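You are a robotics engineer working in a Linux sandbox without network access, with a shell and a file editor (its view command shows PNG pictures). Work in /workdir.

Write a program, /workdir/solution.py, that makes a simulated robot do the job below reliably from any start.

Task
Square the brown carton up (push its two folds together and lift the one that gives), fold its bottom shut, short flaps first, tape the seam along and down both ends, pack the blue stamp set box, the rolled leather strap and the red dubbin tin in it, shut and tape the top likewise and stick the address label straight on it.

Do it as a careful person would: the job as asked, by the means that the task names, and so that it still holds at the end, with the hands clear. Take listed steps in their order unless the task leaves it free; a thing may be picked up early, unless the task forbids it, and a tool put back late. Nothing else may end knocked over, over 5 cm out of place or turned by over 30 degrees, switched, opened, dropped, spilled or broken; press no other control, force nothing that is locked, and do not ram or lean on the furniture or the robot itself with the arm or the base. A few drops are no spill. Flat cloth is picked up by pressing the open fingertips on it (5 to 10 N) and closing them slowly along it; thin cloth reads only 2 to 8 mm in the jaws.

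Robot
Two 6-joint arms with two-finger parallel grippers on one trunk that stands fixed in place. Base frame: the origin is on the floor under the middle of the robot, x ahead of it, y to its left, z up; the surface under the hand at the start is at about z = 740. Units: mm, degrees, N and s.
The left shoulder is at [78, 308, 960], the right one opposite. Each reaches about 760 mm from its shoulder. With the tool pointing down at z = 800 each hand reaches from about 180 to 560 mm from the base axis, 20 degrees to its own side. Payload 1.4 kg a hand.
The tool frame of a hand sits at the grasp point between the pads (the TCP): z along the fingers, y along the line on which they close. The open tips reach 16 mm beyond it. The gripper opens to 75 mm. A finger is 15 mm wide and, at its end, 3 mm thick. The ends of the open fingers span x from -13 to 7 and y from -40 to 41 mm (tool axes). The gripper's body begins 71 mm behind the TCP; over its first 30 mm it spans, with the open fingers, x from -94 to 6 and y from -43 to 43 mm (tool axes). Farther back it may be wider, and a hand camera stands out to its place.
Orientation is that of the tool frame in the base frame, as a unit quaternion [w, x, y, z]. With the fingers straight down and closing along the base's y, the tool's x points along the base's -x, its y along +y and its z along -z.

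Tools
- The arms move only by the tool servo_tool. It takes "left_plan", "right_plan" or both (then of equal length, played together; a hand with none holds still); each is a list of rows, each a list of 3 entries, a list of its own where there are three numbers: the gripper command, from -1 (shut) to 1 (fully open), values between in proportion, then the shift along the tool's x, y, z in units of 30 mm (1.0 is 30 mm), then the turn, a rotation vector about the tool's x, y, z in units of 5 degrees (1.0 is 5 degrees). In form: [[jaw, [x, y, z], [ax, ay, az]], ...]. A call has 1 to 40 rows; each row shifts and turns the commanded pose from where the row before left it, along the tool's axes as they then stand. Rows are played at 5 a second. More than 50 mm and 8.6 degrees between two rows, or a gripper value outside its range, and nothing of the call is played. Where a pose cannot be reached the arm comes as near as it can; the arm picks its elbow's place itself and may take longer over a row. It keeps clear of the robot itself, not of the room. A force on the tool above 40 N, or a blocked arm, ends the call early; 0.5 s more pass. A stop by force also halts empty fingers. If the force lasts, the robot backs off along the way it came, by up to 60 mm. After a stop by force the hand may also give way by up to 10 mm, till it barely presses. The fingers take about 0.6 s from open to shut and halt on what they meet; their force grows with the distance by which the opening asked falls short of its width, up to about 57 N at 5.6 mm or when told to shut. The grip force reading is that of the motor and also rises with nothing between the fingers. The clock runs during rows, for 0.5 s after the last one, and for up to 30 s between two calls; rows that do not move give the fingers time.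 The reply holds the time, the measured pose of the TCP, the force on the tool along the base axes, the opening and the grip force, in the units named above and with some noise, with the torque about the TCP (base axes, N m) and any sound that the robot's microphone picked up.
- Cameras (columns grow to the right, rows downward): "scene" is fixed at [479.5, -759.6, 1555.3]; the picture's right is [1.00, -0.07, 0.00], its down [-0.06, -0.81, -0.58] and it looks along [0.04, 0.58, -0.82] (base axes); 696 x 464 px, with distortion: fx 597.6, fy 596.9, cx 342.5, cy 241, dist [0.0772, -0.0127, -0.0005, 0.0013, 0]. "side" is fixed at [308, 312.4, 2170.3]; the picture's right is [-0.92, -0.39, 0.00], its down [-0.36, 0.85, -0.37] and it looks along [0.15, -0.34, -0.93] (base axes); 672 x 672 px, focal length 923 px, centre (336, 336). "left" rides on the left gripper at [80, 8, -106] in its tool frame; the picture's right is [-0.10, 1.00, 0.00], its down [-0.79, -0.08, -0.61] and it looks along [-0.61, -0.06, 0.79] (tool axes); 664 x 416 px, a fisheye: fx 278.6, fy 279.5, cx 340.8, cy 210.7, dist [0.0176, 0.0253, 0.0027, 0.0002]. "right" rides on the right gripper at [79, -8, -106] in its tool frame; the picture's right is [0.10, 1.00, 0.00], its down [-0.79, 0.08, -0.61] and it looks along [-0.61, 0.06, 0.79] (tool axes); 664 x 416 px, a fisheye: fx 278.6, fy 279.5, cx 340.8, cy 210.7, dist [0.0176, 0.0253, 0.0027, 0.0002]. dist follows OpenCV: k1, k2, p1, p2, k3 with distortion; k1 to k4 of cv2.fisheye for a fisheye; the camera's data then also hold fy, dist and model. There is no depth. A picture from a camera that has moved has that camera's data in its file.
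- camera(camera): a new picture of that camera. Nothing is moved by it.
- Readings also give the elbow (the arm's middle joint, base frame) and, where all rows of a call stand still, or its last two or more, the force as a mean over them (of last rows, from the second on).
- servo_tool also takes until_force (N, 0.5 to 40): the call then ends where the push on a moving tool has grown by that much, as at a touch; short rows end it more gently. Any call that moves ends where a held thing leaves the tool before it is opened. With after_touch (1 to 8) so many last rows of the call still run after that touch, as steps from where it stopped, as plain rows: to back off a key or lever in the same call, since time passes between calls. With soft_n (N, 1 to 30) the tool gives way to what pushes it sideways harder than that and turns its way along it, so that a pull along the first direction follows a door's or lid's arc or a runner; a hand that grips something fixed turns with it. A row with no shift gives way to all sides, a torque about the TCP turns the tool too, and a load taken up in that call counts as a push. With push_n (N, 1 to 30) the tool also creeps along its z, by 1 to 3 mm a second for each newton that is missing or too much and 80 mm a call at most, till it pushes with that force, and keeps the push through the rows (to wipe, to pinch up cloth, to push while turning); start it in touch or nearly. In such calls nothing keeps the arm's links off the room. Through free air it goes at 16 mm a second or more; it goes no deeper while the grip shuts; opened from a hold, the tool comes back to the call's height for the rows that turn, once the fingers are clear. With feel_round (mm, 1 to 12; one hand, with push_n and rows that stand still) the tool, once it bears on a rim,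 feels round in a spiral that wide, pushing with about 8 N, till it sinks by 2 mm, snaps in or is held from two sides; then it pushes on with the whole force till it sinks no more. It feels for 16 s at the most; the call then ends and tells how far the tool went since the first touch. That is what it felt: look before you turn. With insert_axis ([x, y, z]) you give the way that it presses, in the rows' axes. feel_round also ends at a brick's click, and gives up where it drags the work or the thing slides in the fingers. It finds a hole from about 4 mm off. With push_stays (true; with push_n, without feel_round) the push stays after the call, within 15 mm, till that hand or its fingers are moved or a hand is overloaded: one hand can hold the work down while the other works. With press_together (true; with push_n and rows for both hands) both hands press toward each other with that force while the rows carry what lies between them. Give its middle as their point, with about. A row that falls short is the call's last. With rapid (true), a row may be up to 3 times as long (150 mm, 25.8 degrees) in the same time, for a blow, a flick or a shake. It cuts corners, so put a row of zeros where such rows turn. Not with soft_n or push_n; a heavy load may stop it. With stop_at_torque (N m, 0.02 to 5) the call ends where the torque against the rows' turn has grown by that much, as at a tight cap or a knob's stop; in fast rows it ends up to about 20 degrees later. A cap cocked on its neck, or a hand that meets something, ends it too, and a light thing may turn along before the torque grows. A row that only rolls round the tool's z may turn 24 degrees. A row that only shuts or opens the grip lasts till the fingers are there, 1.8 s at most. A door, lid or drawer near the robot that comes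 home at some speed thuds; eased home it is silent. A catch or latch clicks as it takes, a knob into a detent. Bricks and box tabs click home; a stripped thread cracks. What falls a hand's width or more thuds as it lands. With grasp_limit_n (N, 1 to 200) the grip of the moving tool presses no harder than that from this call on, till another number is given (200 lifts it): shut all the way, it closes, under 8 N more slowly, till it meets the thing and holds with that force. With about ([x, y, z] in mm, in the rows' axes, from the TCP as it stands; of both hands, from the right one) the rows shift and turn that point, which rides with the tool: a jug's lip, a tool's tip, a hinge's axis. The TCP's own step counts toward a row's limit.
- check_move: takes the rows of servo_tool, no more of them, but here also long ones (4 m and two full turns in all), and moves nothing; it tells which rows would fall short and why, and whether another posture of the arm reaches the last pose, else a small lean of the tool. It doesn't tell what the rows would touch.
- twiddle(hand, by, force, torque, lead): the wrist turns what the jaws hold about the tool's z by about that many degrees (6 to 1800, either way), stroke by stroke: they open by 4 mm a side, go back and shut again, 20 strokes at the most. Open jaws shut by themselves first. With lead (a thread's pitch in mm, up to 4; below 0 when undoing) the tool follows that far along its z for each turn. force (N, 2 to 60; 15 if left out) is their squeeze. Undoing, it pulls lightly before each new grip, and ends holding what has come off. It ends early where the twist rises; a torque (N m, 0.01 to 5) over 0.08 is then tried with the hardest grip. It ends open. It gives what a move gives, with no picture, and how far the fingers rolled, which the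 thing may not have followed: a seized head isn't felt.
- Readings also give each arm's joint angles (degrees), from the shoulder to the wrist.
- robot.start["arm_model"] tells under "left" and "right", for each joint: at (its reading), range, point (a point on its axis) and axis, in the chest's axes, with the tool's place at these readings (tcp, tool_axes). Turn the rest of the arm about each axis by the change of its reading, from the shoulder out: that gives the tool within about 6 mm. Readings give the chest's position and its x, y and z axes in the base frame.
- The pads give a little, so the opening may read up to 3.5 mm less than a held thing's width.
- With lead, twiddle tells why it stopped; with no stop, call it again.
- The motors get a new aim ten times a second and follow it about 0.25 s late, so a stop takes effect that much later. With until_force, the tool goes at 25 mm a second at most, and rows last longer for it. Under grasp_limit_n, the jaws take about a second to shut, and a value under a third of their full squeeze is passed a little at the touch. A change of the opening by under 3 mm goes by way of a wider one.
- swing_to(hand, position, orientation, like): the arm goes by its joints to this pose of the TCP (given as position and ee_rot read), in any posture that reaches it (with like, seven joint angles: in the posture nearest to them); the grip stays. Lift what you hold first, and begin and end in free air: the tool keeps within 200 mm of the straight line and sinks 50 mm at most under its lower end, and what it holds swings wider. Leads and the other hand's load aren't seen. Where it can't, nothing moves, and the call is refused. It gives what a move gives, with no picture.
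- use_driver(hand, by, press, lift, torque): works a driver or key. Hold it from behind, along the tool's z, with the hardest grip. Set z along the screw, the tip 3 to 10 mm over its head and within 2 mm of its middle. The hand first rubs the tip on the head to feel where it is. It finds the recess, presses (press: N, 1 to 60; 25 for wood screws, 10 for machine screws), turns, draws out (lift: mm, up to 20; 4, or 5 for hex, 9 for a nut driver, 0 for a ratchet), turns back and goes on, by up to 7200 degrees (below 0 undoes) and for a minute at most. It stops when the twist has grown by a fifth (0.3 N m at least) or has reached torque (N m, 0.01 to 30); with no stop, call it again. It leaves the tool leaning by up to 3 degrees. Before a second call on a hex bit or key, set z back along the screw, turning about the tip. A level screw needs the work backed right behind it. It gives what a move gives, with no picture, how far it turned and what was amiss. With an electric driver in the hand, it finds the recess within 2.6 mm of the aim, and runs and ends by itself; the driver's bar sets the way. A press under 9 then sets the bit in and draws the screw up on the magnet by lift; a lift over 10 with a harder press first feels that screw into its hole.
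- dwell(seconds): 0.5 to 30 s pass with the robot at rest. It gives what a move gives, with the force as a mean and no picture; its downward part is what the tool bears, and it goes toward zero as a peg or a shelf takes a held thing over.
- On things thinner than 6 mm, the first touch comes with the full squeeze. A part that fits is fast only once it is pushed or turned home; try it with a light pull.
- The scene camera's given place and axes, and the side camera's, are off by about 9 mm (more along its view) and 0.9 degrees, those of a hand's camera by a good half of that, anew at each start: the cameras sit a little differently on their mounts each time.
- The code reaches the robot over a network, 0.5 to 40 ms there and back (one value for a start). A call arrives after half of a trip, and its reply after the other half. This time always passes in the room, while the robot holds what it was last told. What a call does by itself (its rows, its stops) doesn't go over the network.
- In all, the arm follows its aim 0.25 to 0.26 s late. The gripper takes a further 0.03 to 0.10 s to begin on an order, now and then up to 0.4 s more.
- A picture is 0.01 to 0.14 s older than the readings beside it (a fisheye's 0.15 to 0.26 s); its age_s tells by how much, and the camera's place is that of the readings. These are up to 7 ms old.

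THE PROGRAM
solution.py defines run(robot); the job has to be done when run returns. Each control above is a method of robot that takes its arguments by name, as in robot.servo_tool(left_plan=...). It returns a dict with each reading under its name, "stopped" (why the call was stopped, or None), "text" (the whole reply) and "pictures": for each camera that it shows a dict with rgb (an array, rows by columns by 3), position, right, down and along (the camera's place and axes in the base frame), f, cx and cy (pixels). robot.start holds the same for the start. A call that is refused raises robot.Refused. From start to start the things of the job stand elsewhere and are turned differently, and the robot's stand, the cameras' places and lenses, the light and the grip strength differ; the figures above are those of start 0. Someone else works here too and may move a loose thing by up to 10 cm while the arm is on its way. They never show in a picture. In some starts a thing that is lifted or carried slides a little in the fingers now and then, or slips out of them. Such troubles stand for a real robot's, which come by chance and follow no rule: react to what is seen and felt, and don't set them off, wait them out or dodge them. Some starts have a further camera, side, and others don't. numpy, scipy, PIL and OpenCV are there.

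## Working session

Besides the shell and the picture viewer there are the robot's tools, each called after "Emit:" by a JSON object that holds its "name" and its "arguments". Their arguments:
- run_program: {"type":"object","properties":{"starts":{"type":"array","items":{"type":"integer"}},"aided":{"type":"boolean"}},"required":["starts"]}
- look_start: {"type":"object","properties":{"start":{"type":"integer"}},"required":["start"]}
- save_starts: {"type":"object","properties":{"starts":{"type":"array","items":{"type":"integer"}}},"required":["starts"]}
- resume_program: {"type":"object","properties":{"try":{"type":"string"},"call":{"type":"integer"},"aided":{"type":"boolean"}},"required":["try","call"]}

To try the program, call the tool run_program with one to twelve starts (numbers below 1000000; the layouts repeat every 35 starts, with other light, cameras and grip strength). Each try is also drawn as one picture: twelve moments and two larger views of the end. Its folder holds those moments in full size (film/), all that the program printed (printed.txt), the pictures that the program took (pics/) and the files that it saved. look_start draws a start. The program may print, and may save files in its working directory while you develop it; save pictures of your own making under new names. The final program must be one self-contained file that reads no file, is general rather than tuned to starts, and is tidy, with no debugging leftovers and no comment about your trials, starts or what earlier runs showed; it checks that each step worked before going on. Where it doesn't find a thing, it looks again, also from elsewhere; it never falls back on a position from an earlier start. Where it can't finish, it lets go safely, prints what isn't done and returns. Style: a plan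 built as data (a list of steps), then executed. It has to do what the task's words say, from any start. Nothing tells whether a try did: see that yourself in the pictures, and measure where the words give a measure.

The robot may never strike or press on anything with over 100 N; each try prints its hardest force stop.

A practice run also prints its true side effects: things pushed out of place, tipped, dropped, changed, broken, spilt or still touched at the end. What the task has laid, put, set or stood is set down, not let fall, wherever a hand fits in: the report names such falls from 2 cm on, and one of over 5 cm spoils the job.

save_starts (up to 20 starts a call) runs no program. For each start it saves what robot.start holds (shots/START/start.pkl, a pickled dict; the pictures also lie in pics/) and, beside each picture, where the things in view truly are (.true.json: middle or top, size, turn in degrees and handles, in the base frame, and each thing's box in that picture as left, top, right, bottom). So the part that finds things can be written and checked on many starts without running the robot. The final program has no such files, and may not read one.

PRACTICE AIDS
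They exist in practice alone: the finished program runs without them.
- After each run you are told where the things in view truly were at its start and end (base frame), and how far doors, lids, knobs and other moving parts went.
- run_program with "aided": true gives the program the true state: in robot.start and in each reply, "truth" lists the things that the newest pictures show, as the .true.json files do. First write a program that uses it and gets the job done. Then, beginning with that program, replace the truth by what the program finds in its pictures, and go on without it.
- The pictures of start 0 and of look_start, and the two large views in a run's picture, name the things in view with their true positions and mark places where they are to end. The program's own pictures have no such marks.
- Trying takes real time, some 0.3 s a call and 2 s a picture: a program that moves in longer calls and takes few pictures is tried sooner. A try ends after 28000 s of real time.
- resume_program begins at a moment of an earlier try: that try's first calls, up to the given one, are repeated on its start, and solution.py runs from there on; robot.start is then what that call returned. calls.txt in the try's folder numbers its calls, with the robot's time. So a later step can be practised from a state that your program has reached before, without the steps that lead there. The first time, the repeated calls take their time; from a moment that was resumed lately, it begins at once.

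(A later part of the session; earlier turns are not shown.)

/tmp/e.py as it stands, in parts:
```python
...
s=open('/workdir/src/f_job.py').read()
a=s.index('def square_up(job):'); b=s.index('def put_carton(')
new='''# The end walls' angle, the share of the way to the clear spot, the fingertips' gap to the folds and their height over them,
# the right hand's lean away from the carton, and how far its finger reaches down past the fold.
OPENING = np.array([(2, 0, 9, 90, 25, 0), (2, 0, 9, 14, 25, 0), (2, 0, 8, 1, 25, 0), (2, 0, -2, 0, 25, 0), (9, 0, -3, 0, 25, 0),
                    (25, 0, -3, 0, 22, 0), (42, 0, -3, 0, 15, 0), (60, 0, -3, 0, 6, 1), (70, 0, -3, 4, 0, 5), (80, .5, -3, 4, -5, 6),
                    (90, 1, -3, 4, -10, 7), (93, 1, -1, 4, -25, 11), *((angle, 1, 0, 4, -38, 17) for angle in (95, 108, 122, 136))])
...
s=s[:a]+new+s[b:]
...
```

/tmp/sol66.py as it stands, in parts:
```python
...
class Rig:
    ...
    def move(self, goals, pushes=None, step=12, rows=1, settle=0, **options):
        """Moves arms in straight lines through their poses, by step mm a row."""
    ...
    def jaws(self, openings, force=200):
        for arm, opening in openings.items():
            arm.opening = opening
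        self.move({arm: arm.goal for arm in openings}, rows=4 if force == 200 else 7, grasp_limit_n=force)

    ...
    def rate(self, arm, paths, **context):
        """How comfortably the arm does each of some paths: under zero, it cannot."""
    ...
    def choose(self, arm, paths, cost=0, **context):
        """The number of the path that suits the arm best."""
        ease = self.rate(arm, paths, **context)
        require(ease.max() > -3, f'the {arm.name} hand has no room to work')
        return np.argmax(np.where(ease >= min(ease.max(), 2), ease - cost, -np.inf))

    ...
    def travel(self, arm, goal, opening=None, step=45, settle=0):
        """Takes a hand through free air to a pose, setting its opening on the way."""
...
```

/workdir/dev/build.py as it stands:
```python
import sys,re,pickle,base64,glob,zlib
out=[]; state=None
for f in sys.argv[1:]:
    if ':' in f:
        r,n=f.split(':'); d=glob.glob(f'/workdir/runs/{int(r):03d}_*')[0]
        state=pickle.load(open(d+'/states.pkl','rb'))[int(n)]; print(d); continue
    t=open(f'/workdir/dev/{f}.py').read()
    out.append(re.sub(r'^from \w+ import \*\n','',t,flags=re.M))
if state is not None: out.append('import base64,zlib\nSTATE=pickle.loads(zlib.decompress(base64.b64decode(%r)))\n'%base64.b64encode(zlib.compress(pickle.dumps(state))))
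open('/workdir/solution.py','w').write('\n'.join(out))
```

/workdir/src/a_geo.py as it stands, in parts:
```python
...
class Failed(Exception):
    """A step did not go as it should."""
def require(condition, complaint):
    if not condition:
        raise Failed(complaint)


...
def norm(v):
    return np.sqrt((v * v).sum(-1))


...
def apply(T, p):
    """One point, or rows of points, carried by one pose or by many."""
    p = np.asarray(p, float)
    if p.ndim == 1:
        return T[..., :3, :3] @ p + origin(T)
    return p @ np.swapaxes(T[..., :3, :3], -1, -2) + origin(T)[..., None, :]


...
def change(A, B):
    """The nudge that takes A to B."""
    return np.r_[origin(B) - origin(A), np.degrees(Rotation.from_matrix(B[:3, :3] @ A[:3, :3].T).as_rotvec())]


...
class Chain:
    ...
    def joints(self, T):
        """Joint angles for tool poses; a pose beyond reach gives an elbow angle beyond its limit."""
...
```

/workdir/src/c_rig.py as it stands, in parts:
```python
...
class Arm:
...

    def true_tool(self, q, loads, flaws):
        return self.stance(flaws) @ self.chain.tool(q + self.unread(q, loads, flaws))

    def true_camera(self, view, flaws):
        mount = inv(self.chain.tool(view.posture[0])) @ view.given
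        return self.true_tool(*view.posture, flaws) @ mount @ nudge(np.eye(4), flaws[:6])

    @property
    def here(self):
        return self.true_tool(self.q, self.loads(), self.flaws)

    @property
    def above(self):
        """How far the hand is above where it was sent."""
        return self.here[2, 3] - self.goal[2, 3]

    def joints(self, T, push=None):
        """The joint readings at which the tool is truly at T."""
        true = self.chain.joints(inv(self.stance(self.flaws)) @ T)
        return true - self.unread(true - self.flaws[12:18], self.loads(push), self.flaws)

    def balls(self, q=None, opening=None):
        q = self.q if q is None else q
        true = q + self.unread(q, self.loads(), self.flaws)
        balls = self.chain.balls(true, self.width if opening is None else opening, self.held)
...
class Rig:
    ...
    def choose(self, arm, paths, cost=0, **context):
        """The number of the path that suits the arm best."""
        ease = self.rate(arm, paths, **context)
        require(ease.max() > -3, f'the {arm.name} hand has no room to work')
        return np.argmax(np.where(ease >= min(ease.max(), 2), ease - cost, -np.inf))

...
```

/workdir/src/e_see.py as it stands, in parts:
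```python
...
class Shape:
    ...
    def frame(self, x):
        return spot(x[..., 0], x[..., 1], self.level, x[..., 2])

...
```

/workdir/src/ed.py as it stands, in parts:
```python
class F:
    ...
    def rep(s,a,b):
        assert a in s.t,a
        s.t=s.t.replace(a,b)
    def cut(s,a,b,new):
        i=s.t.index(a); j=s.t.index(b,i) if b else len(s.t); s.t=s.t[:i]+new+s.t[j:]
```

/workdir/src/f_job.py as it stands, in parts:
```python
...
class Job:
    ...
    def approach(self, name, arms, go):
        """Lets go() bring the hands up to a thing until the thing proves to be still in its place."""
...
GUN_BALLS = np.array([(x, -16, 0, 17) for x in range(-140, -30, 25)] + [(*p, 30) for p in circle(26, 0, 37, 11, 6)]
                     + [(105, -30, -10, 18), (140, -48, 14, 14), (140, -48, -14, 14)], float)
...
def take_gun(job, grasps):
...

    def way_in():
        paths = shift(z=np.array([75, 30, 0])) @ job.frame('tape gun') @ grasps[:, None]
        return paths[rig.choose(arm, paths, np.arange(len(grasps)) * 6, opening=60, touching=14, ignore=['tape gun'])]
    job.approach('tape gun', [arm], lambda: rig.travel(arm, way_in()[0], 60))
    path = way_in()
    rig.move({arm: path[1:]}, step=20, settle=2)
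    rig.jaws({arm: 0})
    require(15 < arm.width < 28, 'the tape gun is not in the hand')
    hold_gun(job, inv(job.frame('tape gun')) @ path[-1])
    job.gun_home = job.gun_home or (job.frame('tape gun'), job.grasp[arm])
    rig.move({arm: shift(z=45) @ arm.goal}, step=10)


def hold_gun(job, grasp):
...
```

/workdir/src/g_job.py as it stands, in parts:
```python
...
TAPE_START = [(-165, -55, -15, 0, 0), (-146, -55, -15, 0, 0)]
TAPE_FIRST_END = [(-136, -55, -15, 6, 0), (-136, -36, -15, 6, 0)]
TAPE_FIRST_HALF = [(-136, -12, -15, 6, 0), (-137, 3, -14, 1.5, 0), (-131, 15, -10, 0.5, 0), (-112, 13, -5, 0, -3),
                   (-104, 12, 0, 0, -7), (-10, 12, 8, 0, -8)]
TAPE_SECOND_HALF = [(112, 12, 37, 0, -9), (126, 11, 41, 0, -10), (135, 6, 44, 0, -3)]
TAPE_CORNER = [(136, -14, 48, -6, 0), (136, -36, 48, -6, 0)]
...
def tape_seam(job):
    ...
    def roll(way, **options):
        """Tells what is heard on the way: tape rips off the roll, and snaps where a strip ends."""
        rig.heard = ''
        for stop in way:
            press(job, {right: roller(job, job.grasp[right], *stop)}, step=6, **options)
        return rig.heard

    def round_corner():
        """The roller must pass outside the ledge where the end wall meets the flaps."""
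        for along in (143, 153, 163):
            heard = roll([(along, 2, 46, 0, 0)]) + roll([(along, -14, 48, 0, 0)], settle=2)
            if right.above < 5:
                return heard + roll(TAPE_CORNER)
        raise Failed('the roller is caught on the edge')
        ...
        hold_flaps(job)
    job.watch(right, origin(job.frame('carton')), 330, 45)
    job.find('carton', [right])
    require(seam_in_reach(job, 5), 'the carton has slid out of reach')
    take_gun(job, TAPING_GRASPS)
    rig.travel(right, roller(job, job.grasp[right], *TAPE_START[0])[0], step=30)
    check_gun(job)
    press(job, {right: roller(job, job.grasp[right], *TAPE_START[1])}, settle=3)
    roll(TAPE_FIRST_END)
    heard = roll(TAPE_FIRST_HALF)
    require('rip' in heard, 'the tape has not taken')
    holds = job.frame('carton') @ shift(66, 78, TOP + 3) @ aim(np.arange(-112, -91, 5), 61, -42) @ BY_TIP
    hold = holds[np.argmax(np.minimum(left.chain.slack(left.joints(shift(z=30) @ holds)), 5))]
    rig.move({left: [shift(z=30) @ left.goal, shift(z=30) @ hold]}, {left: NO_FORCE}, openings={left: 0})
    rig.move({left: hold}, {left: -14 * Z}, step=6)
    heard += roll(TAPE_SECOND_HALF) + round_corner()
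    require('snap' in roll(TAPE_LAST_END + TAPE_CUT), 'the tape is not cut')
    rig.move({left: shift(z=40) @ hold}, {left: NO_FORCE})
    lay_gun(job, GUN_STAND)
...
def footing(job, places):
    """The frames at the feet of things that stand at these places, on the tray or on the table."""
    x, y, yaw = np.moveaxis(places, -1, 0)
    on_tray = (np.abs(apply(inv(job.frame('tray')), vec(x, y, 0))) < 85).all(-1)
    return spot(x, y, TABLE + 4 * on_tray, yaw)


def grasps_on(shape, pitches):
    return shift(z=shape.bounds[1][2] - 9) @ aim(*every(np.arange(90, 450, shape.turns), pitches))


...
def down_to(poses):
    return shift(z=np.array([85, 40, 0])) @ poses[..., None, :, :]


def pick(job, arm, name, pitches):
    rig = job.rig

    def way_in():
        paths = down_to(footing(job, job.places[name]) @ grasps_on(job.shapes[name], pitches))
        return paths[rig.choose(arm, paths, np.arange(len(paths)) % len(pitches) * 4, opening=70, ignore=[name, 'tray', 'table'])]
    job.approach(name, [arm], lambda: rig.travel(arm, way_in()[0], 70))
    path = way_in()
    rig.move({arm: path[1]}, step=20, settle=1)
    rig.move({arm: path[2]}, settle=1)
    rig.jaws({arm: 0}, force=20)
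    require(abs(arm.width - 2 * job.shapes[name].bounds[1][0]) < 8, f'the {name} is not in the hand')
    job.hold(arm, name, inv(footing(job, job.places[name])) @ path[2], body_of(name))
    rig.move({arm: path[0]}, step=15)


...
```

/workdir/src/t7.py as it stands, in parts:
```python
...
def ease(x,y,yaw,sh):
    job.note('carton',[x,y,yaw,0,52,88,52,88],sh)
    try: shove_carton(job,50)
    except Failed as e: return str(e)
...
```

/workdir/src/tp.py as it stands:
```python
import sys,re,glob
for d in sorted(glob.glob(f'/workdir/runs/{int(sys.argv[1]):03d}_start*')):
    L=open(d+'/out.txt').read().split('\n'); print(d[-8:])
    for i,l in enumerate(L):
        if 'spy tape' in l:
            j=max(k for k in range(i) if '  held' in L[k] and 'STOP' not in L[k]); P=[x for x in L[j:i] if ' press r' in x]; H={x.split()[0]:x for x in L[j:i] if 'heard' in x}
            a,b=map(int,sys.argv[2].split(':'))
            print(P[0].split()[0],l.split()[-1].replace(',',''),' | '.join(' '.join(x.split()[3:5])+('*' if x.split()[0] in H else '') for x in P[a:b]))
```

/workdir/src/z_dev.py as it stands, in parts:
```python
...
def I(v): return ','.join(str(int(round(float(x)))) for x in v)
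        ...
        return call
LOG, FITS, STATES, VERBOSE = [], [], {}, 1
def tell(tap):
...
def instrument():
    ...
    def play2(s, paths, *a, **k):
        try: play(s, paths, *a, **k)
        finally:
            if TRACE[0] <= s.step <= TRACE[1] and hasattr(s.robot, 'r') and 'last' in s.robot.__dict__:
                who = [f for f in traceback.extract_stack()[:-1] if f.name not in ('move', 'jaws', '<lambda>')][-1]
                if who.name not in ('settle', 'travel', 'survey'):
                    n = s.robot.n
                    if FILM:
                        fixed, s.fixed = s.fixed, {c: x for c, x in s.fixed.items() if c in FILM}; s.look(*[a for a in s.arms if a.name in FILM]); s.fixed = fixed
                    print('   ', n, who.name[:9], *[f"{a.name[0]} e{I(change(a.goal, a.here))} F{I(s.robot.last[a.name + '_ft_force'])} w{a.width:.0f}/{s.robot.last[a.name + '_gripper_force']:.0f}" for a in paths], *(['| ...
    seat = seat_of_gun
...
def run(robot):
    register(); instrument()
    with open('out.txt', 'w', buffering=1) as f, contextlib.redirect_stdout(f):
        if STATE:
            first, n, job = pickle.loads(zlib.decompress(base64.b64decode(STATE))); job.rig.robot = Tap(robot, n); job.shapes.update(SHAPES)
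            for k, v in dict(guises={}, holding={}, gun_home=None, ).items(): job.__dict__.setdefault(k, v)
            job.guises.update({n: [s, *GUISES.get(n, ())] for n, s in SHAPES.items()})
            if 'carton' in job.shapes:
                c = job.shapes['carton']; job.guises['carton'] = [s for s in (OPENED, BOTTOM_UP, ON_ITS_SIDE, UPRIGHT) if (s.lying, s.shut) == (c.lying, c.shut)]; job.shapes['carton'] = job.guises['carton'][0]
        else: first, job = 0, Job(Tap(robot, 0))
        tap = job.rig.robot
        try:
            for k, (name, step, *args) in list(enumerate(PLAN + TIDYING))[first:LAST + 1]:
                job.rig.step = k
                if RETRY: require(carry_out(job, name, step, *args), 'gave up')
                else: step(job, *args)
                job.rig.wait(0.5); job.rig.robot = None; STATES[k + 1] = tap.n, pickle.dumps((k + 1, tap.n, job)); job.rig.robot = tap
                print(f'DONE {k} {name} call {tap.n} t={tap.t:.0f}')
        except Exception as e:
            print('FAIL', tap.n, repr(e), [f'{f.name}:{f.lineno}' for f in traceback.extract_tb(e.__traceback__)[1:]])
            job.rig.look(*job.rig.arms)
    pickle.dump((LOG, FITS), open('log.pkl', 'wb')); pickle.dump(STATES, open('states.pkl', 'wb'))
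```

View /workdir/v/a.png

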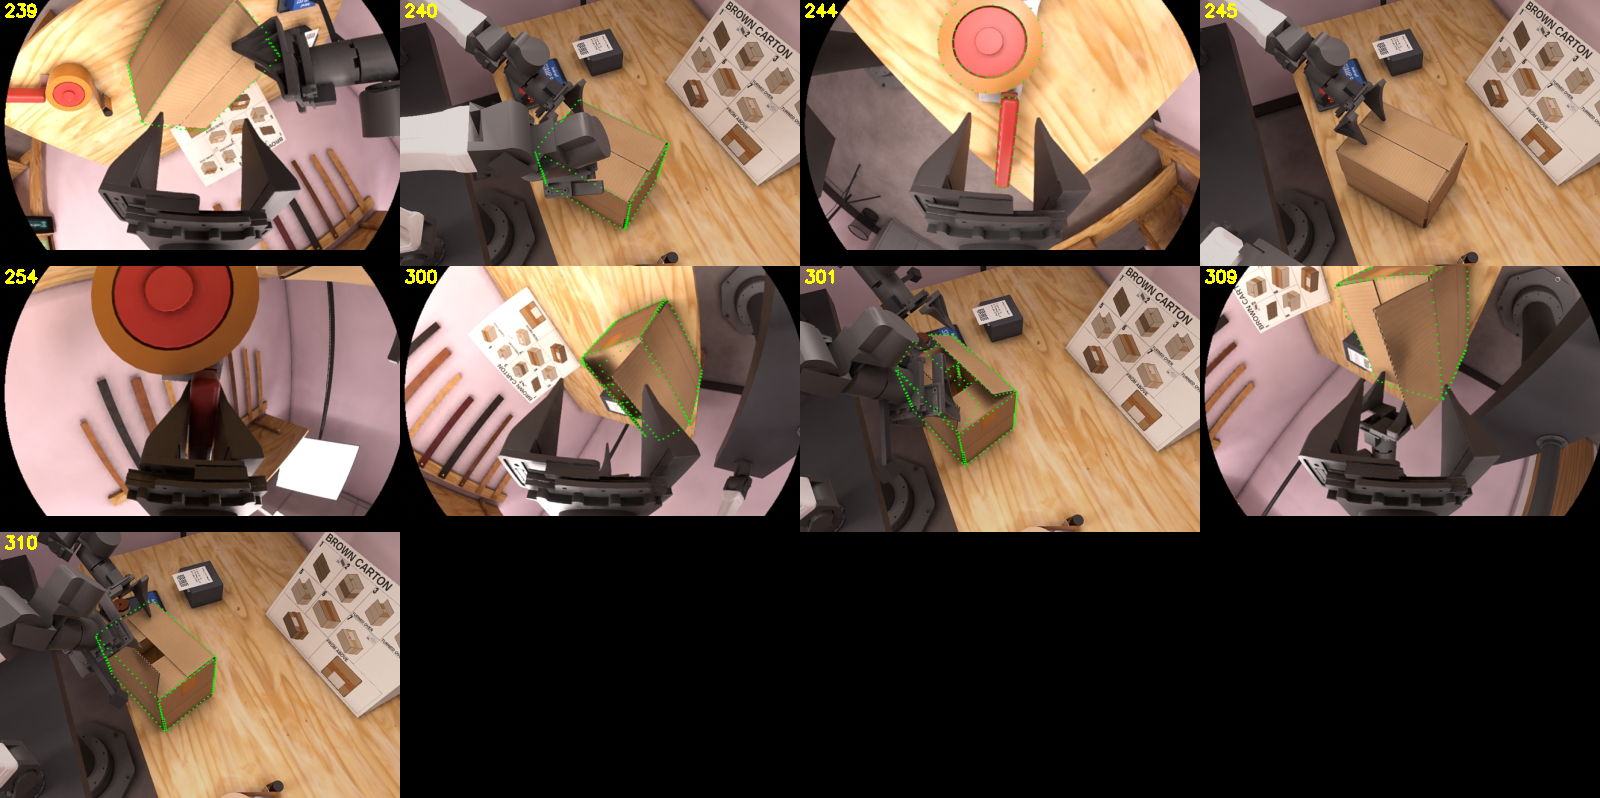

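```bash
cd /workdir && cat src/dry.py src/dry_extra.py src/dryall.sh src/lib.py src/ed.py; for r in 66 72; do python3 src/tp.py $r 1:9; done
```

```text
# dry.py START.. : the plan on a kinematic stand-in with perfect sight
from lib import *
sys.path.insert(0,'/workdir/dev'); from lay import truth
import traceback,time
class Fake:
    class Refused(Exception): pass
    def __init__(s,st):
        s.start=pickle.load(open(f'/workdir/shots/{st}/start.pkl','rb')); s.t=0
        s.T={h:Arm(h,s.start).reading for h in('left','right')}; s.w={h:75 for h in s.T}
    def out(s):
        d={'stopped':None,'heard':'rip, '*12+'snap'}; s.t+=.5
        for h,T in s.T.items():
            x,y,z,w=Rotation.from_matrix(T[:3,:3]).as_quat(); d.update({h+'_position':T[:3,3],h+'_ee_rot':[w,x,y,z],h+'_width':s.w[h]})
        return d
    def servo_tool(s,**k):
        for h in s.T:
            for j,p,r in k.get(h+'_plan',[]):
                assert norm(np.array(p))<50/30 and norm(np.array(r))<8.6/5 and -1<=j<=1
                s.T[h]=s.T[h]@nudge(np.eye(4),np.r_[np.array(p)*30,np.array(r)*5]); s.w[h]=(j+1)*37.5
        s.t+=max(len(k.get(h+'_plan',[])) for h in s.T)/5
        return s.out()
    def dwell(s,seconds): s.t+=seconds-.5; return s.out()
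def layout(st):
    P=pickle.load(open('/workdir/src/layouts.pkl','rb'))[st%35]; return P
def search(s,name,views,guess,reach,tries=0,least=0):
    s.note(name,s.places.get(name,s.lay.get(name))); return True
Job.search=search; Rig.look=lambda s,*a,**k:[]; S.calibrate=lambda *a:[99]; S.STIFFNESS=S.STIFFNESS*1e4; S.FRICTION=S.FRICTION*0
HARD=('reach','room','free way')
def req(c,m):
    if not c and any(h in m for h in HARD): raise Failed(m)
S.require=req
exec(open('/workdir/src/dry_extra.py').read())
choose=Rig.choose; play=Rig.play; V='v' in sys.argv
def choose2(s,arm,paths,cost=0,**c):
    try: k=choose(s,arm,paths,cost,**c)
    except Failed:
        e=s.rate(arm,paths,**c); k=e.argmax(); q=arm.joints(paths[k])
        if V: print('    best',k,round(e[k]),'slack',I(arm.chain.slack(q)),'gap',I(s.gaps(arm,q,**c).min(-1)),[n for n in [*s.room,'also','arm'] if n not in c.get('ignore',())][s.gaps(arm,q,**c).min(0).argmin()],(''))
        raise
    f=traceback.extract_stack()[-2]; e=s.rate(arm,paths[k:k+1],**c)[0]
    if e<s.worst.get('ease',(99,))[0]: s.worst['ease']=(round(e),arm.name[0],f.name)
    if V and f.name!='watch': print('    choose',f.name,arm.name,k,'of',len(paths),'ease',round(s.rate(arm,paths[k:k+1],**c)[0]))
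    return k
def play2(s,paths,*a,**k):
    f=[f for f in traceback.extract_stack()[:-1] if f.name not in('move','jaws','settle')][-1]
    Q={arm:arm.joints(np.array(p)) for arm,p in paths.items()}; B={arm:arm.balls(Q.get(arm),arm.opening) for arm in s.arms}
    for arm,q in Q.items():
        for key,val in (('slack',arm.chain.slack(q).min()),('arms',off_balls(B[arm],B[s.other(arm)]).min()),('room',off_blocks(B[arm][:,-22:],[b for n,g in s.room.items() if n!='carton' for b in g]).min())):
            if val<s.worst.get(key,(99,))[0]: s.worst[key]=(round(val),arm.name[0],f.lineno)
    play(s,paths,*a,**k)
Rig.choose=choose2; Rig.play=play2
for st in [int(a) for a in sys.argv[1:] if a.isdigit()]:
    r=Fake(st); job=Job(r); job.lay=layout(st); o=[]; t0=time.time()
    try:
        for k,(name,step,*args) in enumerate((PLAN+TIDYING)[:int(os.environ.get('N',99))]):
            job.rig.worst={}; step(job,*args); w=job.rig.worst
            if V: print(k,name,round(r.t),w)
            o+=[f'{k}:{n}{v}' for n,v in w.items() if v[0]<{'slack':1,'arms':3,'room':1,'ease':1}[n]]
        print(st,'ok',round(r.t),'s cpu',round(time.time()-t0),*o)
    except Exception as e: print(st,'FAIL',k,repr(e),[f'{f.name}:{f.lineno}' for f in traceback.extract_tb(e.__traceback__)[1:] if f.name[-1]!='2'],*o)
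S.check_gun=lambda job:None
HARD=HARD+('no place',)
jaws0=Rig.jaws
def jaws2(s,o,force=200): jaws0(s,{a:50 if force==20 else w for a,w in o.items()},force)
Rig.jaws=jaws2
S.is_packed=lambda job,name:(job.watch(job.right,apply(job.frame('carton'),(0,0,-15)),320,4),True)[1]
def bare(job):
    box=job.frame('carton')
    for arm,side in zip(job.rig.arms,(1,-1)): job.watch(arm,apply(box,(0,side*70,TOP)),300,50,side*box[:3,1])
    return np.zeros(1)
S.bare_spots=bare
class Blank:
    colours={'white':0}
    def sample(s,*a): return np.zeros(1),1
S.study=lambda v:v; Rig.look=lambda s,*a,**k:[Blank()]; Job.match=lambda s,sh,v,g,*a:(1,g)
RND=np.random.default_rng(int(time.time()))
def cal(rig,views):
    for a in rig.arms: a.flaws=USUAL_FLAWS+RND.normal(size=22)*FLAW_SPREAD*0.8; a.goal=a.here
    return [99]
S.calibrate=cal
note0=Job.note
def note2(s,name,place,shape=None):
    who=[f.name for f in traceback.extract_stack()[-3:]]; place=np.array(place,float)
    if 'carry_carton' in who: place[:3]+=RND.normal(size=3)*(4,3,1.5)
    if 'folded' in who and place[4]==20: place[:3]+=RND.uniform(.3,1.1)*np.array((22,10,8) if s.shapes[name] is UPRIGHT else (14,-5,6))
    note0(s,name,place,shape)
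Job.note=note2
cd /workdir; (python3 src/dry.py $(seq 0 17) > /tmp/o1 2>&1 & python3 src/dry.py $(seq 18 34) >/tmp/o2 2>&1; wait); cat /tmp/o1 /tmp/o2 | grep -E "FAIL|\(-" | sed "s/'move:[0-9]*', 'play:[0-9]*', //; s/, 'req:[0-9]*'//; s/'//g" | cut -c1-170 | head -${1:-14}; cat /tmp/o1 /tmp/o2 | grep -c " ok "
import sys,glob,pickle,os
sys.path.insert(0,'/workdir')
import solution as S
from solution import *
from mont import mont
S.register()
def rundir(r):
    if r=='-': return max(glob.glob('/workdir/runs/*'))
    r,_,s=r.partition('.'); return glob.glob(f'/workdir/runs/{int(r):03d}_start{s or "*"}')[0]
def unpack(d):
    v=View.__new__(View); v.__dict__.update(d); v.rgb=cv2.imdecode(d['png'],1); return v
def logs(r):
    L,F=pickle.load(open(rundir(r)+'/log.pkl','rb')); return {d['n']:d for d in L},F
def state(r,k): return pickle.loads(pickle.load(open(rundir(r)+'/states.pkl','rb'))[k][1])[2]
def draw(v,fits):
    im=v.rgb[...,::-1].copy()
    for s,x in fits:
        uv,ok=v.project(s.outline(x)); ok&=s.showing(x,v)>0
        for p in uv[ok][::2]: cv2.circle(im,tuple(int(a) for a in np.round(p*8)),7,(0,255,0),-1,cv2.LINE_AA,3)
    return im
class F:
    def __init__(s,n): s.p=f'/workdir/src/{n}.py'
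    def __enter__(s): s.t=open(s.p).read(); return s
    def __exit__(s,e,*a):
        if not e: open(s.p,'w').write(s.t)
    def rep(s,a,b):
        assert a in s.t,a
        s.t=s.t.replace(a,b)
    def cut(s,a,b,new):
        i=s.t.index(a); j=s.t.index(b,i) if b else len(s.t); s.t=s.t[:i]+new+s.t[j:]
_start17
223 111110 e-1,2,0,1,1,0 F6,-7,-3 | e-2,3,-1,1,1,0 F3,-4,-5 | e-3,5,-1,1,1,1 F-1,0,-6 | e-2,3,1,1,0,1 F4,-1,-2 | e0,-1,-2,-1,0,0 F3,-2,-2 | e0,-3,0,-1,0,0 F2,-2,2 | e-1,-2,-2,-1,0,0 F1,-1,2 | e-2,0,-5,-1,1,0 F0,-1,1
281 111111 e1,2,-1,1,1,0 F6,-7,-4 | e-1,2,-2,0,1,0 F1,-3,-6 | e-3,5,3,1,1,1 F-3,2,-7 | e-1,2,1,0,0,0 F4,-3,-3 | e0,-2,-1,-1,0,0 F4,-2,-2 | e1,-3,0,-1,0,0 F3,-2,2 | e-1,-3,-1,-1,0,0 F3,-1,3 | e-2,-2,-4,-1,1,0 F-1,0,2
573 111110 e-2,1,-4,0,1,0 F7,-8,-3 | e-1,1,-6,0,1,0 F4,-5,-6* | e-2,2,-1,1,1,0 F3,-3,-4 | e-2,5,-2,1,1,1 F4,-3,-3 | e3,-3,-1,-1,-1,0 F4,-2,-2 | e4,-8,-4,-3,-1,-1 F4,-2,-1 | e0,-2,-1,0,1,0 F1,-1,2 | e-3,-2,-3,-1,1,1 F3,1,0
631 111110 e0,1,1,1,1,0 F8,-7,-4 | e-1,2,1,1,1,0 F5,-4,-6* | e-3,5,2,2,1,1 F4,-4,-3 | e0,2,2,1,0,1 F4,-4,-3 | e2,-2,0,-1,0,0 F5,-2,-3 | e4,-8,-4,-3,-1,-1 F4,-3,0 | e0,-3,0,0,1,-1 F3,-2,1 | e-1,-3,-3,-1,1,1 F0,1,2
687 111110 e-1,2,-1,0,0,1 F8,-7,-4 | e-1,3,5,0,0,1 F-1,-2,-5* | e-3,5,0,1,1,1 F4,-3,-2 | e1,1,3,0,0,1 F-2,1,-6 | e2,-3,-2,-1,-1,0 F4,-3,-2 | e4,-9,-5,-3,-1,-1 F4,-3,-2 | e1,-4,-1,-1,0,0 F3,-2,1 | e-1,-4,-4,-1,1,1 F3,0,0
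_start20
201 111111 e0,0,0,1,0,0 F6,-6,-5 | e-2,3,-5,1,1,0 F3,-4,-5 | e-2,2,-2,1,1,0 F-1,0,-5 | e-1,0,0,1,0,0 F5,-2,-2 | e1,-3,-2,0,0,0 F3,-1,-1 | e2,-5,0,-1,0,0 F3,-1,2 | e0,-5,-2,-2,0,0 F2,-1,3 | e-1,-3,-4,-1,1,0 F0,-1,2
487 111110 e-2,0,-4,1,1,0 F7,-8,-5 | e-2,2,-5,0,1,0 F5,-6,-7* | e-3,0,-4,1,1,1 F1,-1,-4 | e-1,1,-4,0,1,0 F4,-3,-3 | e2,-4,-3,-2,0,-1 F4,-3,-2 | e5,-7,-4,-3,-1,-1 F4,-3,-1 | e1,-1,-2,0,0,-1 F1,-1,2 | e-2,-1,-4,-1,1,0 F1,1,0
546 111110 e1,1,-8,1,1,0 F4,-5,-7 | e-1,2,-7,0,1,0 F5,-5,-6* | e-1,3,-3,1,1,0 F-1,0,-5 | e1,1,-3,0,1,1 F4,-4,-3 | e4,-4,-3,-1,-1,-1 F4,-1,-2 | e5,-9,-5,-3,-1,-1 F4,-2,-2 | e1,0,-1,0,0,-1 F2,-1,2 | e0,0,-3,-1,1,0 F2,0,1
605 111110 e0,2,0,0,0,0 F7,-6,-4 | e0,3,-2,0,1,0 F4,-5,-5* | e-1,5,0,1,1,0 F4,-3,-3 | e0,4,1,0,0,0 F4,-2,-4 | e2,-2,-1,-1,0,0 F4,-3,-2 | e4,-8,-5,-3,-1,-2 F4,-3,-1 | e1,-2,-1,0,0,-1 F2,-1,2 | e-1,0,-3,-1,0,0 F2,1,1
661 111110 e-1,1,-2,1,1,0 F3,-3,-5 | e-1,1,-5,1,1,0 F5,-4,-6* | e-1,2,-3,1,1,1 F0,-1,-5 | e-2,1,-1,0,1,1 F4,-2,-4 | e2,-4,-2,-2,-1,0 F3,-2,-3 | e5,-9,-4,-3,-1,-1 F4,-4,-1 | e1,-3,-1,0,1,-1 F2,-1,1 | e-1,-2,-3,-1,1,0 F2,2,1
720 111110 e-1,2,1,1,0,1 F8,-8,-4 | e-2,3,1,1,0,1 F3,-4,-6* | e-2,4,0,1,1,1 F0,0,-6 | e-1,1,0,0,0,0 F5,-3,-3 | e1,-4,-2,-1,-1,0 F4,-3,-2 | e3,-10,-5,-3,-1,-1 F5,-2,-2 | e0,-3,-1,0,0,-1 F1,-2,2 | e-1,-1,-2,0,1,0 F3,0,0
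_start32
237 111111 e-2,1,-7,1,1,0 F5,-8,-4 | e-4,2,-6,1,1,-1 F0,-1,-6 | e-3,3,-3,2,2,0 F-3,2,-6 | e-1,0,-3,2,1,0 F4,-3,-1 | e2,-6,-3,0,0,-1 F4,-3,-2 | e4,-13,-10,-3,0,-2 F4,-3,-3 | e0,-2,0,1,1,-1 F2,-1,3 | e1,0,-2,-1,2,-1 F-1,0,0
6_start5
198 111111 e0,0,0,1,1,0 F6,-8,-4 | e-3,4,-1,1,1,0 F1,-3,-6 | e-1,5,1,1,1,1 F-2,1,-6 | e1,1,1,0,0,1 F4,-3,-2 | e4,-2,-1,-1,-1,0 F3,-1,-1 | e5,-9,-5,-3,-1,-1 F3,-3,-1 | e3,-2,-1,-1,0,0 F1,0,-1 | e0,-2,-7,-2,1,0 F0,-1,3
496 111110 e-3,4,-2,0,0,1 F4,-5,-6 | e-3,4,0,0,0,1 F2,-3,-6* | e-4,5,1,1,1,1 F2,-2,-5 | e-2,1,-1,1,0,1 F3,-2,-4 | e2,-2,-3,-2,-1,0 F4,-3,-3 | e3,-8,-5,-3,-1,-1 F4,-2,-1 | e1,-1,-1,-1,0,-1 F2,-1,2 | e0,-2,-6,-1,0,0 F2,0,0
553 111111 e-1,1,-4,0,1,0 F7,-7,-4 | e-2,3,-1,0,1,0 F-2,-1,-6* | e-2,4,1,2,1,0 F5,-4,-1 | e-2,4,-1,1,1,0 F4,-4,-2 | e2,-3,-3,-2,-1,0 F4,-3,-3 | e5,-9,-6,-3,-1,-1 F4,-2,-2 | e3,-2,0,0,0,0 F1,-1,2 | e-1,-1,-4,-1,1,0 F1,1,1
_start19
205 111111 e0,0,-2,0,1,0 F6,-7,-3 | e-2,1,-5,0,1,0 F4,-5,-6 | e-2,2,-2,1,2,-1 F0,-3,-6 | e-2,2,0,1,1,0 F4,-2,-3 | e-1,3,-1,1,1,0 F4,-2,-2 | e4,-6,-2,-2,-1,-1 F4,-2,-2 | e5,-13,-9,-4,0,-2 F4,-4,-3 | e3,-4,-2,-1,0,-1 F0,-1,4
_start23
199 111111 e-2,0,-3,0,1,0 F6,-8,-4 | e-3,1,-4,0,1,0 F3,-6,-6 | e-3,2,-1,0,1,0 F1,-4,-6 | e-2,3,-2,1,1,1 F1,0,-6 | e-1,2,-2,0,1,1 F5,-3,-2 | e2,-5,-4,-2,0,-1 F4,-3,-2 | e4,-10,-7,-4,-1,-2 F3,-3,0 | e0,-3,-1,-1,0,0 F3,0,3
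539 111111 e-2,2,-4,0,0,0 F4,-6,-6 | e-1,2,-4,0,0,1 F3,-6,-6* | e-1,2,-4,0,1,1 F5,-6,-7 | e-2,2,-4,0,1,1 F1,-1,-6 | e-2,3,-3,0,1,0 F2,-1,-3 | e1,-5,-3,-2,0,-1 F4,-2,-4 | e2,-10,-5,-4,-1,-2 F4,-3,0 | e0,-4,-2,-2,0,0 F1,-2,5
_start28
2_start7
196 111111 e-2,0,-1,0,0,0 F6,-8,-4 | e-2,2,-2,0,1,0 F2,-4,-7 | e-2,4,-1,0,1,0 F1,-3,-6 | e-4,6,4,1,1,0 F1,-1,-2 | e-1,3,-1,0,0,1 F3,-3,-3 | e3,-5,-4,-2,0,-1 F4,-4,-2 | e6,-10,-7,-4,-1,-2 F3,-3,-2 | e1,-2,-2,-1,-1,0 F3,-1,4
492 111111 e-1,2,2,0,0,1 F5,-7,-5 | e-2,2,-2,0,0,1 F6,-5,-6* | e-1,2,-1,0,0,1 F4,-4,-7 | e-2,4,2,1,0,1 F1,0,-5 | e0,3,1,0,0,1 F4,-3,-3 | e3,-5,-4,-2,-1,0 F4,-2,-3 | e5,-8,-5,-3,-2,-1 F2,-3,0 | e1,-4,-2,-2,0,0 F2,-2,4
2_start8
2_start9
```

```bash
cd /workdir/src && python3 - <<'E'
from ed import F
with F('c_rig') as f:
    f.cut("    @property\n    def above(self):","    def joints(self, T, push",'''    @property
    def astray(self):
        """How far the point that pushes is from where it was sent."""
        return apply(self.here, self.push[1]) - apply(self.goal, self.push[1])

    @property
    def above(self):
        return self.astray[2]

''')
    f.rep("require(ease.max() > -3,","require(ease.max() > -10,")
with F('g_job') as f:
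    f.cut("TAPE_FIRST_END =","TAPE_SECOND_HALF",'''TAPE_FIRST_END = [(-136, -55, -15, 6, 0), (-136, -36, -15, 6, 0), (-136, -12, -15, 6, 0), (-137, 3, -14, 1.5, 0)]
TAPE_FIRST_HALF = [(-110, 12, -4, 1, -5), (-90, 12, 0, 1, -8), (-50, 12, 4, 1, -8), (-10, 12, 8, 1, -8)]
''')
    f.rep('''    def round_corner():''','''    def climb_edge():
        """The roller must be over the top before it is pressed down."""
        for height in (19, 25, 31):
            roll([(-136, height, -10, 0, 0)], settle=2)
            roll([(-112, height, -5, 0, 0)], settle=1)
            if norm(right.astray) < 7:
                return
        raise Failed('the roller is caught on the edge')

    def round_corner():''')
    f.rep("    roll(TAPE_FIRST_END)\n","    roll(TAPE_FIRST_END)\n    climb_edge()\n")
    f.cut("    def way_in():\n        paths = down_to(footing","    rig.move({arm: path[1]}, step=20",'''    def way_in():
        """The way down to the thing, and how wide there is room to open the jaws."""
        paths = down_to(footing(job, job.places[name]) @ grasps_on(job.shapes[name], pitches))
        ignore = [name, 'tray', 'table']
        opening = 70 if rig.rate(arm, paths, opening=70, ignore=ignore).max() > 2 else 60
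        return paths[rig.choose(arm, paths, np.arange(len(paths)) % len(pitches) * 4, opening=opening, ignore=ignore)], opening

    def come():
        path, opening = way_in()
        rig.travel(arm, path[0], opening)
    job.approach(name, [arm], come)
    path = way_in()[0]
''')
with F('z_dev') as f:
    f.rep('''f"{a.name[0]} e{I(change(a.goal, a.here))} F''','''f"{a.name[0]} e{I(change(a.goal, a.here)) if len(a.held) != len(GUN_BALLS) or 'carton' not in JOB[0].places else 'R' + I(a.astray @ JOB[0].frame('carton')[:3, :3])} F''')
    f.rep("        tap = job.rig.robot\n","        tap = job.rig.robot; JOB.append(job)\n")
    f.rep("LOG, FITS, STATES, VERBOSE = [], [], {}, 1","LOG, FITS, STATES, VERBOSE, JOB = [], [], {}, 1, []")
    f.rep("who.name not in ('settle', 'travel', 'survey')","who.name not in ('settle', 'travel', 'survey') or who.name == 'settle' and len(s.right.held) == len(GUN_BALLS)")
E
cd ..; python3 src/build.py from=72.8:5 last=5 trace=5-5 film=scene
```

```text
resume 072_start8 236
```

Emit:
{"name": "resume_program", "arguments": {"try": "072_start8", "call": 236, "aided": true}}

```text
start 8: the program ran to its end; ended at 460 s after 104 calls; force stops 2, the hardest at 40 N; side effects: none; picture: runs/073_start8/film.png
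truly, at the start (base frame, mm): brown carton middle [476.0, -83.0, 742.0], turned -89.0 degrees; blue stamp set box middle [472.0, 154.0, 762.0], turned -91.0 degrees; brown carton inside top [431.0, -83.0, 828.0], turned -89.0 degrees; rolled leather strap middle [385.0, 198.0, 760.0], turned -91.0 degrees; red dubbin tin middle [383.0, 112.0, 764.0], turned -91.0 degrees; address label middle [626.0, 178.0, 815.0], turned -92.0 degrees; brown carton front bottom flap middle [382.0, -85.0, 742.0], turned to 0.0 degrees (shut 90.0, open 0.0); prize tray middle [426.0, 154.0, 746.0], turned -91.0 degrees; brown carton left bottom flap middle [385.0, -49.0, 749.0], turned to 0.0 degrees (shut 90.0, open 0.0); brown carton back bottom flap middle [386.0, -254.0, 752.0], turned to 0.0 degrees (shut 90.0, open 0.0); brown carton right bottom flap middle [390.0, -289.0, 745.0], turned to -0.0 degrees (shut 90.0, open 0.0); brown carton left wall middle [475.0, -47.0, 749.0], turned to 2.0 degrees (shut 90.0, open 0.0); brown carton back wall middle [479.0, -252.0, 752.0], turned to 178.0 degrees (shut 90.0, open 0.0); brown carton right wall middle [480.0, -288.0, 745.0], turned to 2.0 degrees (shut 90.0, open 0.0); brown carton left top flap middle [565.0, -46.0, 749.0], turned to 0.0 degrees (shut 90.0, open 0.0); brown carton front top flap middle [570.0, -81.0, 742.0], turned to 0.0 degrees (shut 90.0, open 0.0)
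truly, at the end (base frame, mm): brown carton middle [411.0, -293.0, 876.0], turned -53.0 degrees; blue stamp set box middle [472.0, 154.0, 762.0], turned -91.0 degrees; brown carton inside top [481.0, -241.0, 921.0], turned -53.0 degrees; rolled leather strap middle [385.0, 198.0, 760.0], turned -91.0 degrees; red dubbin tin middle [383.0, 112.0, 764.0], turned -91.0 degrees; address label middle [626.0, 178.0, 815.0], turned -92.0 degrees; brown carton right bottom flap middle [531.0, -306.0, 923.0], turned to 90.0 degrees (shut 90.0, open 0.0); brown carton right wall middle [556.0, -341.0, 876.0], turned to 87.7 degrees (shut 90.0, open 0.0); brown carton front bottom flap middle [446.0, -268.0, 927.0], turned to 90.2 degrees (shut 90.0, open 0.0); brown carton left wall middle [410.0, -146.0, 876.0], turned to 87.7 degrees (shut 90.0, open 0.0); brown carton left bottom flap middle [434.0, -182.0, 923.0], turned to 90.0 degrees (shut 90.0, open 0.0); brown carton back bottom flap middle [519.0, -220.0, 927.0], turned to 90.3 degrees (shut 90.0, open 0.0); brown carton right top flap middle [556.0, -342.0, 787.0], turned to -0.1 degrees (shut 90.0, open 0.0); brown carton back wall middle [554.0, -194.0, 876.0], turned to 92.3 degrees (shut 90.0, open 0.0); brown carton left top flap middle [410.0, -146.0, 787.0], turned to -0.0 degrees (shut 90.0, open 0.0); brown carton front top flap middle [412.0, -293.0, 783.0], turned to 1.5 degrees (shut 90.0, open 0.0)
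truly, parts that move: brown carton front bottom flap turns from 90 (shut) to 0 (open) degrees: 0 at the start, 0 to 90.3 on the way, 90.2 at the end; brown carton left bottom flap turns from 90 (shut) to 0 (open) degrees: 0 at the start, 0 to 96.2 on the way, 90 at the end; brown carton back bottom flap turns from 90 (shut) to 0 (open) degrees: 0 at the start, 0 to 90.3 on the way, 90.3 at the end; brown carton right bottom flap turns from 90 (shut) to 0 (open) degrees: -0 at the start, -0.1 to 101.9 on the way, 90 at the end; brown carton left wall turns from 90 (shut) to 0 (open) degrees: 2 at the start, 2 to 135 on the way, 87.7 at the end; brown carton back wall turns from 90 (shut) to 0 (open) degrees: 178 at the start, 45 to 178 on the way, 92.3 at the end; brown carton right wall turns from 90 (shut) to 0 (open) degrees: 2 at the start, 2 to 135 on the way, 87.7 at the end; brown carton left top flap turns from 90 (shut) to 0 (open) degrees: 0 at the start, 0 to 0 on the way, -0 at the end
```

```bash
cd /workdir; cut -c1-130 $(ls -d runs/* | tail -1)/out.txt
```

```text
  see 241 carton 481,-245,36,2,89,94,88,93 ev 80  | 409,-288,876 y-54 t90 lw=87
  see 246 tape gun 404,-565,42 ev 88,97 
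    247 take_gun r e-5,8,-7,1,0,-1 F0,0,1 w60/0 | 409,-288,876 y-54 t90 lw=87
    251 take_gun r e-1,1,-1,0,0,0 F2,-1,2 w22/58 | 409,-288,876 y-54 t90 lw=87
    253 take_gun r eR-2,6,-2 F-1,-2,-6 w22/58 | 409,-288,876 y-54 t90 lw=87
  held 257 [0.3 0.3 0.1 0.  0.2 0. ]
    258 press r eR3,3,-3 F3,-3,-4 w22/58 | 409,-288,876 y-54 t90 lw=87
    260 settle r eR4,-3,7 F-2,2,-6 w22/58 | 409,-288,876 y-54 t90 lw=87
    262 settle r eR-1,1,2 F-2,2,-4 w22/58 | 409,-288,876 y-54 t90 lw=87
    264 settle r eR0,-1,-1 F-6,2,-5 w22/58 | 409,-288,876 y-54 t90 lw=87
    266 press r eR-2,4,-5 F6,-8,-3 w22/58 | 409,-288,876 y-54 t90 lw=87
    268 press r eR-3,7,-5 F6,-5,-6 w22/58 | 408,-286,878 y-54 t90 lw=87
    270 press r eR-3,8,-9 F3,-4,-5 w22/58 | 407,-285,879 y-54 t90 lw=87
    272 press r eR-2,7,-6 F2,-2,-5 w22/58 | 409,-288,876 y-54 t90 lw=87
    274 press r eR-2,1,-6 F3,-1,-3 w22/58 | 409,-288,876 y-54 t90 lw=87
    276 settle r eR1,-1,2 F0,1,-5 w22/58 | 409,-288,876 y-54 t90 lw=87
    278 settle r eR0,-3,2 F-5,2,-6 w22/58 | 409,-288,876 y-54 t90 lw=87
    280 press r eR1,-2,2 F3,-2,-2 w22/58 | 409,-288,876 y-54 t90 lw=87
    282 settle r eR3,-3,1 F0,0,-6 w22/58 | 409,-288,876 y-54 t90 lw=87
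    284 press r eR0,6,1 F2,-2,5 w22/58 | 409,-288,876 y-54 t90 lw=87
    286 press r eR0,11,0 F1,-2,7 w22/58 | 409,-288,876 y-54 t90 lw=87
    288 press r eR1,6,0 F2,-3,6 w22/58 | 409,-288,876 y-54 t90 lw=87
    290 press r eR2,5,0 F1,-2,6 w22/58 | 409,-288,876 y-54 t90 lw=87
    292 tape_seam l e0,1,-1,1,0,0 F-3,2,-1 w0/45 | 409,-288,876 y-54 t90 lw=87
    294 tape_seam l e-10,1,-1,-1,3,-1 F-4,8,20 w0/44 | 407,-289,876 y-54 t90 lw=87
    296 press r eR-4,-1,-3 F0,-1,4 w22/58 | 407,-289,876 y-54 t90 lw=87
    298 press r eR-5,-1,-2 F0,-1,5 w22/58 | 407,-289,876 y-54 t90 lw=87
    300 press r eR-2,8,-9 F0,0,-4 w22/58 | 407,-289,876 y-54 t90 lw=87
    302 press r eR4,4,1 F0,0,-2 w22/58 | 407,-289,876 y-54 t90 lw=87
    304 press r eR3,4,2 F-1,-1,-3 w22/57 | 407,-289,876 y-54 t90 lw=87
    306 settle r eR-1,0,-1 F0,1,-4 w22/58 | 407,-289,876 y-54 t90 lw=87
    308 press r eR-1,-2,3 F-3,6,-3 w22/58 | 409,-293,876 y-53 t90 lw=87
    310 press r eR-2,-3,1 F-4,4,-2 w22/58 | 410,-294,876 y-53 t90 lw=87
    312 press r eR-2,-3,2 F-4,4,-3 w22/58 | 410,-294,876 y-53 t90 lw=87
    314 heard snap
    314 press r eR3,0,3 F-3,3,-5 w22/58 | 410,-294,876 y-53 t90 lw=87
    316 press r eR16,1,16 F-3,3,-5 w22/58 | 410,-294,876 y-53 t90 lw=87
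    318 press r eR11,2,9 F0,0,-6 w22/58 | 410,-294,876 y-53 t90 lw=87
    320 press r eR10,5,6 F-1,-2,-6 w22/58 | 410,-294,876 y-53 t90 lw=87
    322 tape_seam l e-4,0,1,0,1,0 F-1,0,-2 w0/44 | 411,-293,876 y-53 t90 lw=87
    325 settle r eR0,2,-2 F-2,3,-4 w22/58 | 411,-293,876 y-53 t90 lw=87
    327 lay_gun r eR1,1,-2 F0,-1,-2 w22/58 | 411,-293,876 y-53 t90 lw=87
    329 lay_gun r e1,6,-3,1,-2,0 F-1,1,0 w60/0 | 411,-293,876 y-53 t90 lw=87
    331 lay_gun r e1,6,-4,1,-1,0 F1,0,-1 w60/0 | 411,-293,876 y-53 t90 lw=87
  spy rips 13 0
  see 339 carton 482,-248,36,1,91,95,88,91 ev 64  | 411,-293,876 y-53 t90 lw=87
  spy tape 1,1,1,1,1,1 1,1,1,1,1,1
DONE 5 tape the bottom call 340 t=460
```

```bash
cd /workdir/src && python3 - <<'E'
from ed import F
with F('g_job') as f:
    f.rep("[(-110, 12, -4, 1, -5), (-90, 12, 0, 1, -8), (-50, 12, 4, 1, -8), (-10, 12, 8, 1, -8)]","[(-112, 12, -4, 0.5, -5), (-90, 12, 0, 0.5, -8), (-50, 12, 4, 0.5, -8), (-10, 12, 8, 0.5, -8)]")
    f.rep("TAPE_SECOND_HALF = [(112,","TAPE_SECOND_HALF = [(50, 12, 22, 0, -9), (112,")
    f.rep("""*stop)}, step=6, **options)
""","""*stop)}, step=6, **options)
            require(norm(right.astray) < 40, 'the tape gun is caught')
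""")
E
cd ..; python3 src/build.py retry=1 trace=1-19; N=11 python3 src/dry.py 19 v | grep -E "pick|ok|FAIL"
```

```text
19 ok 432 s cpu 10 8:ease(0, 'l', 'way_in')
```

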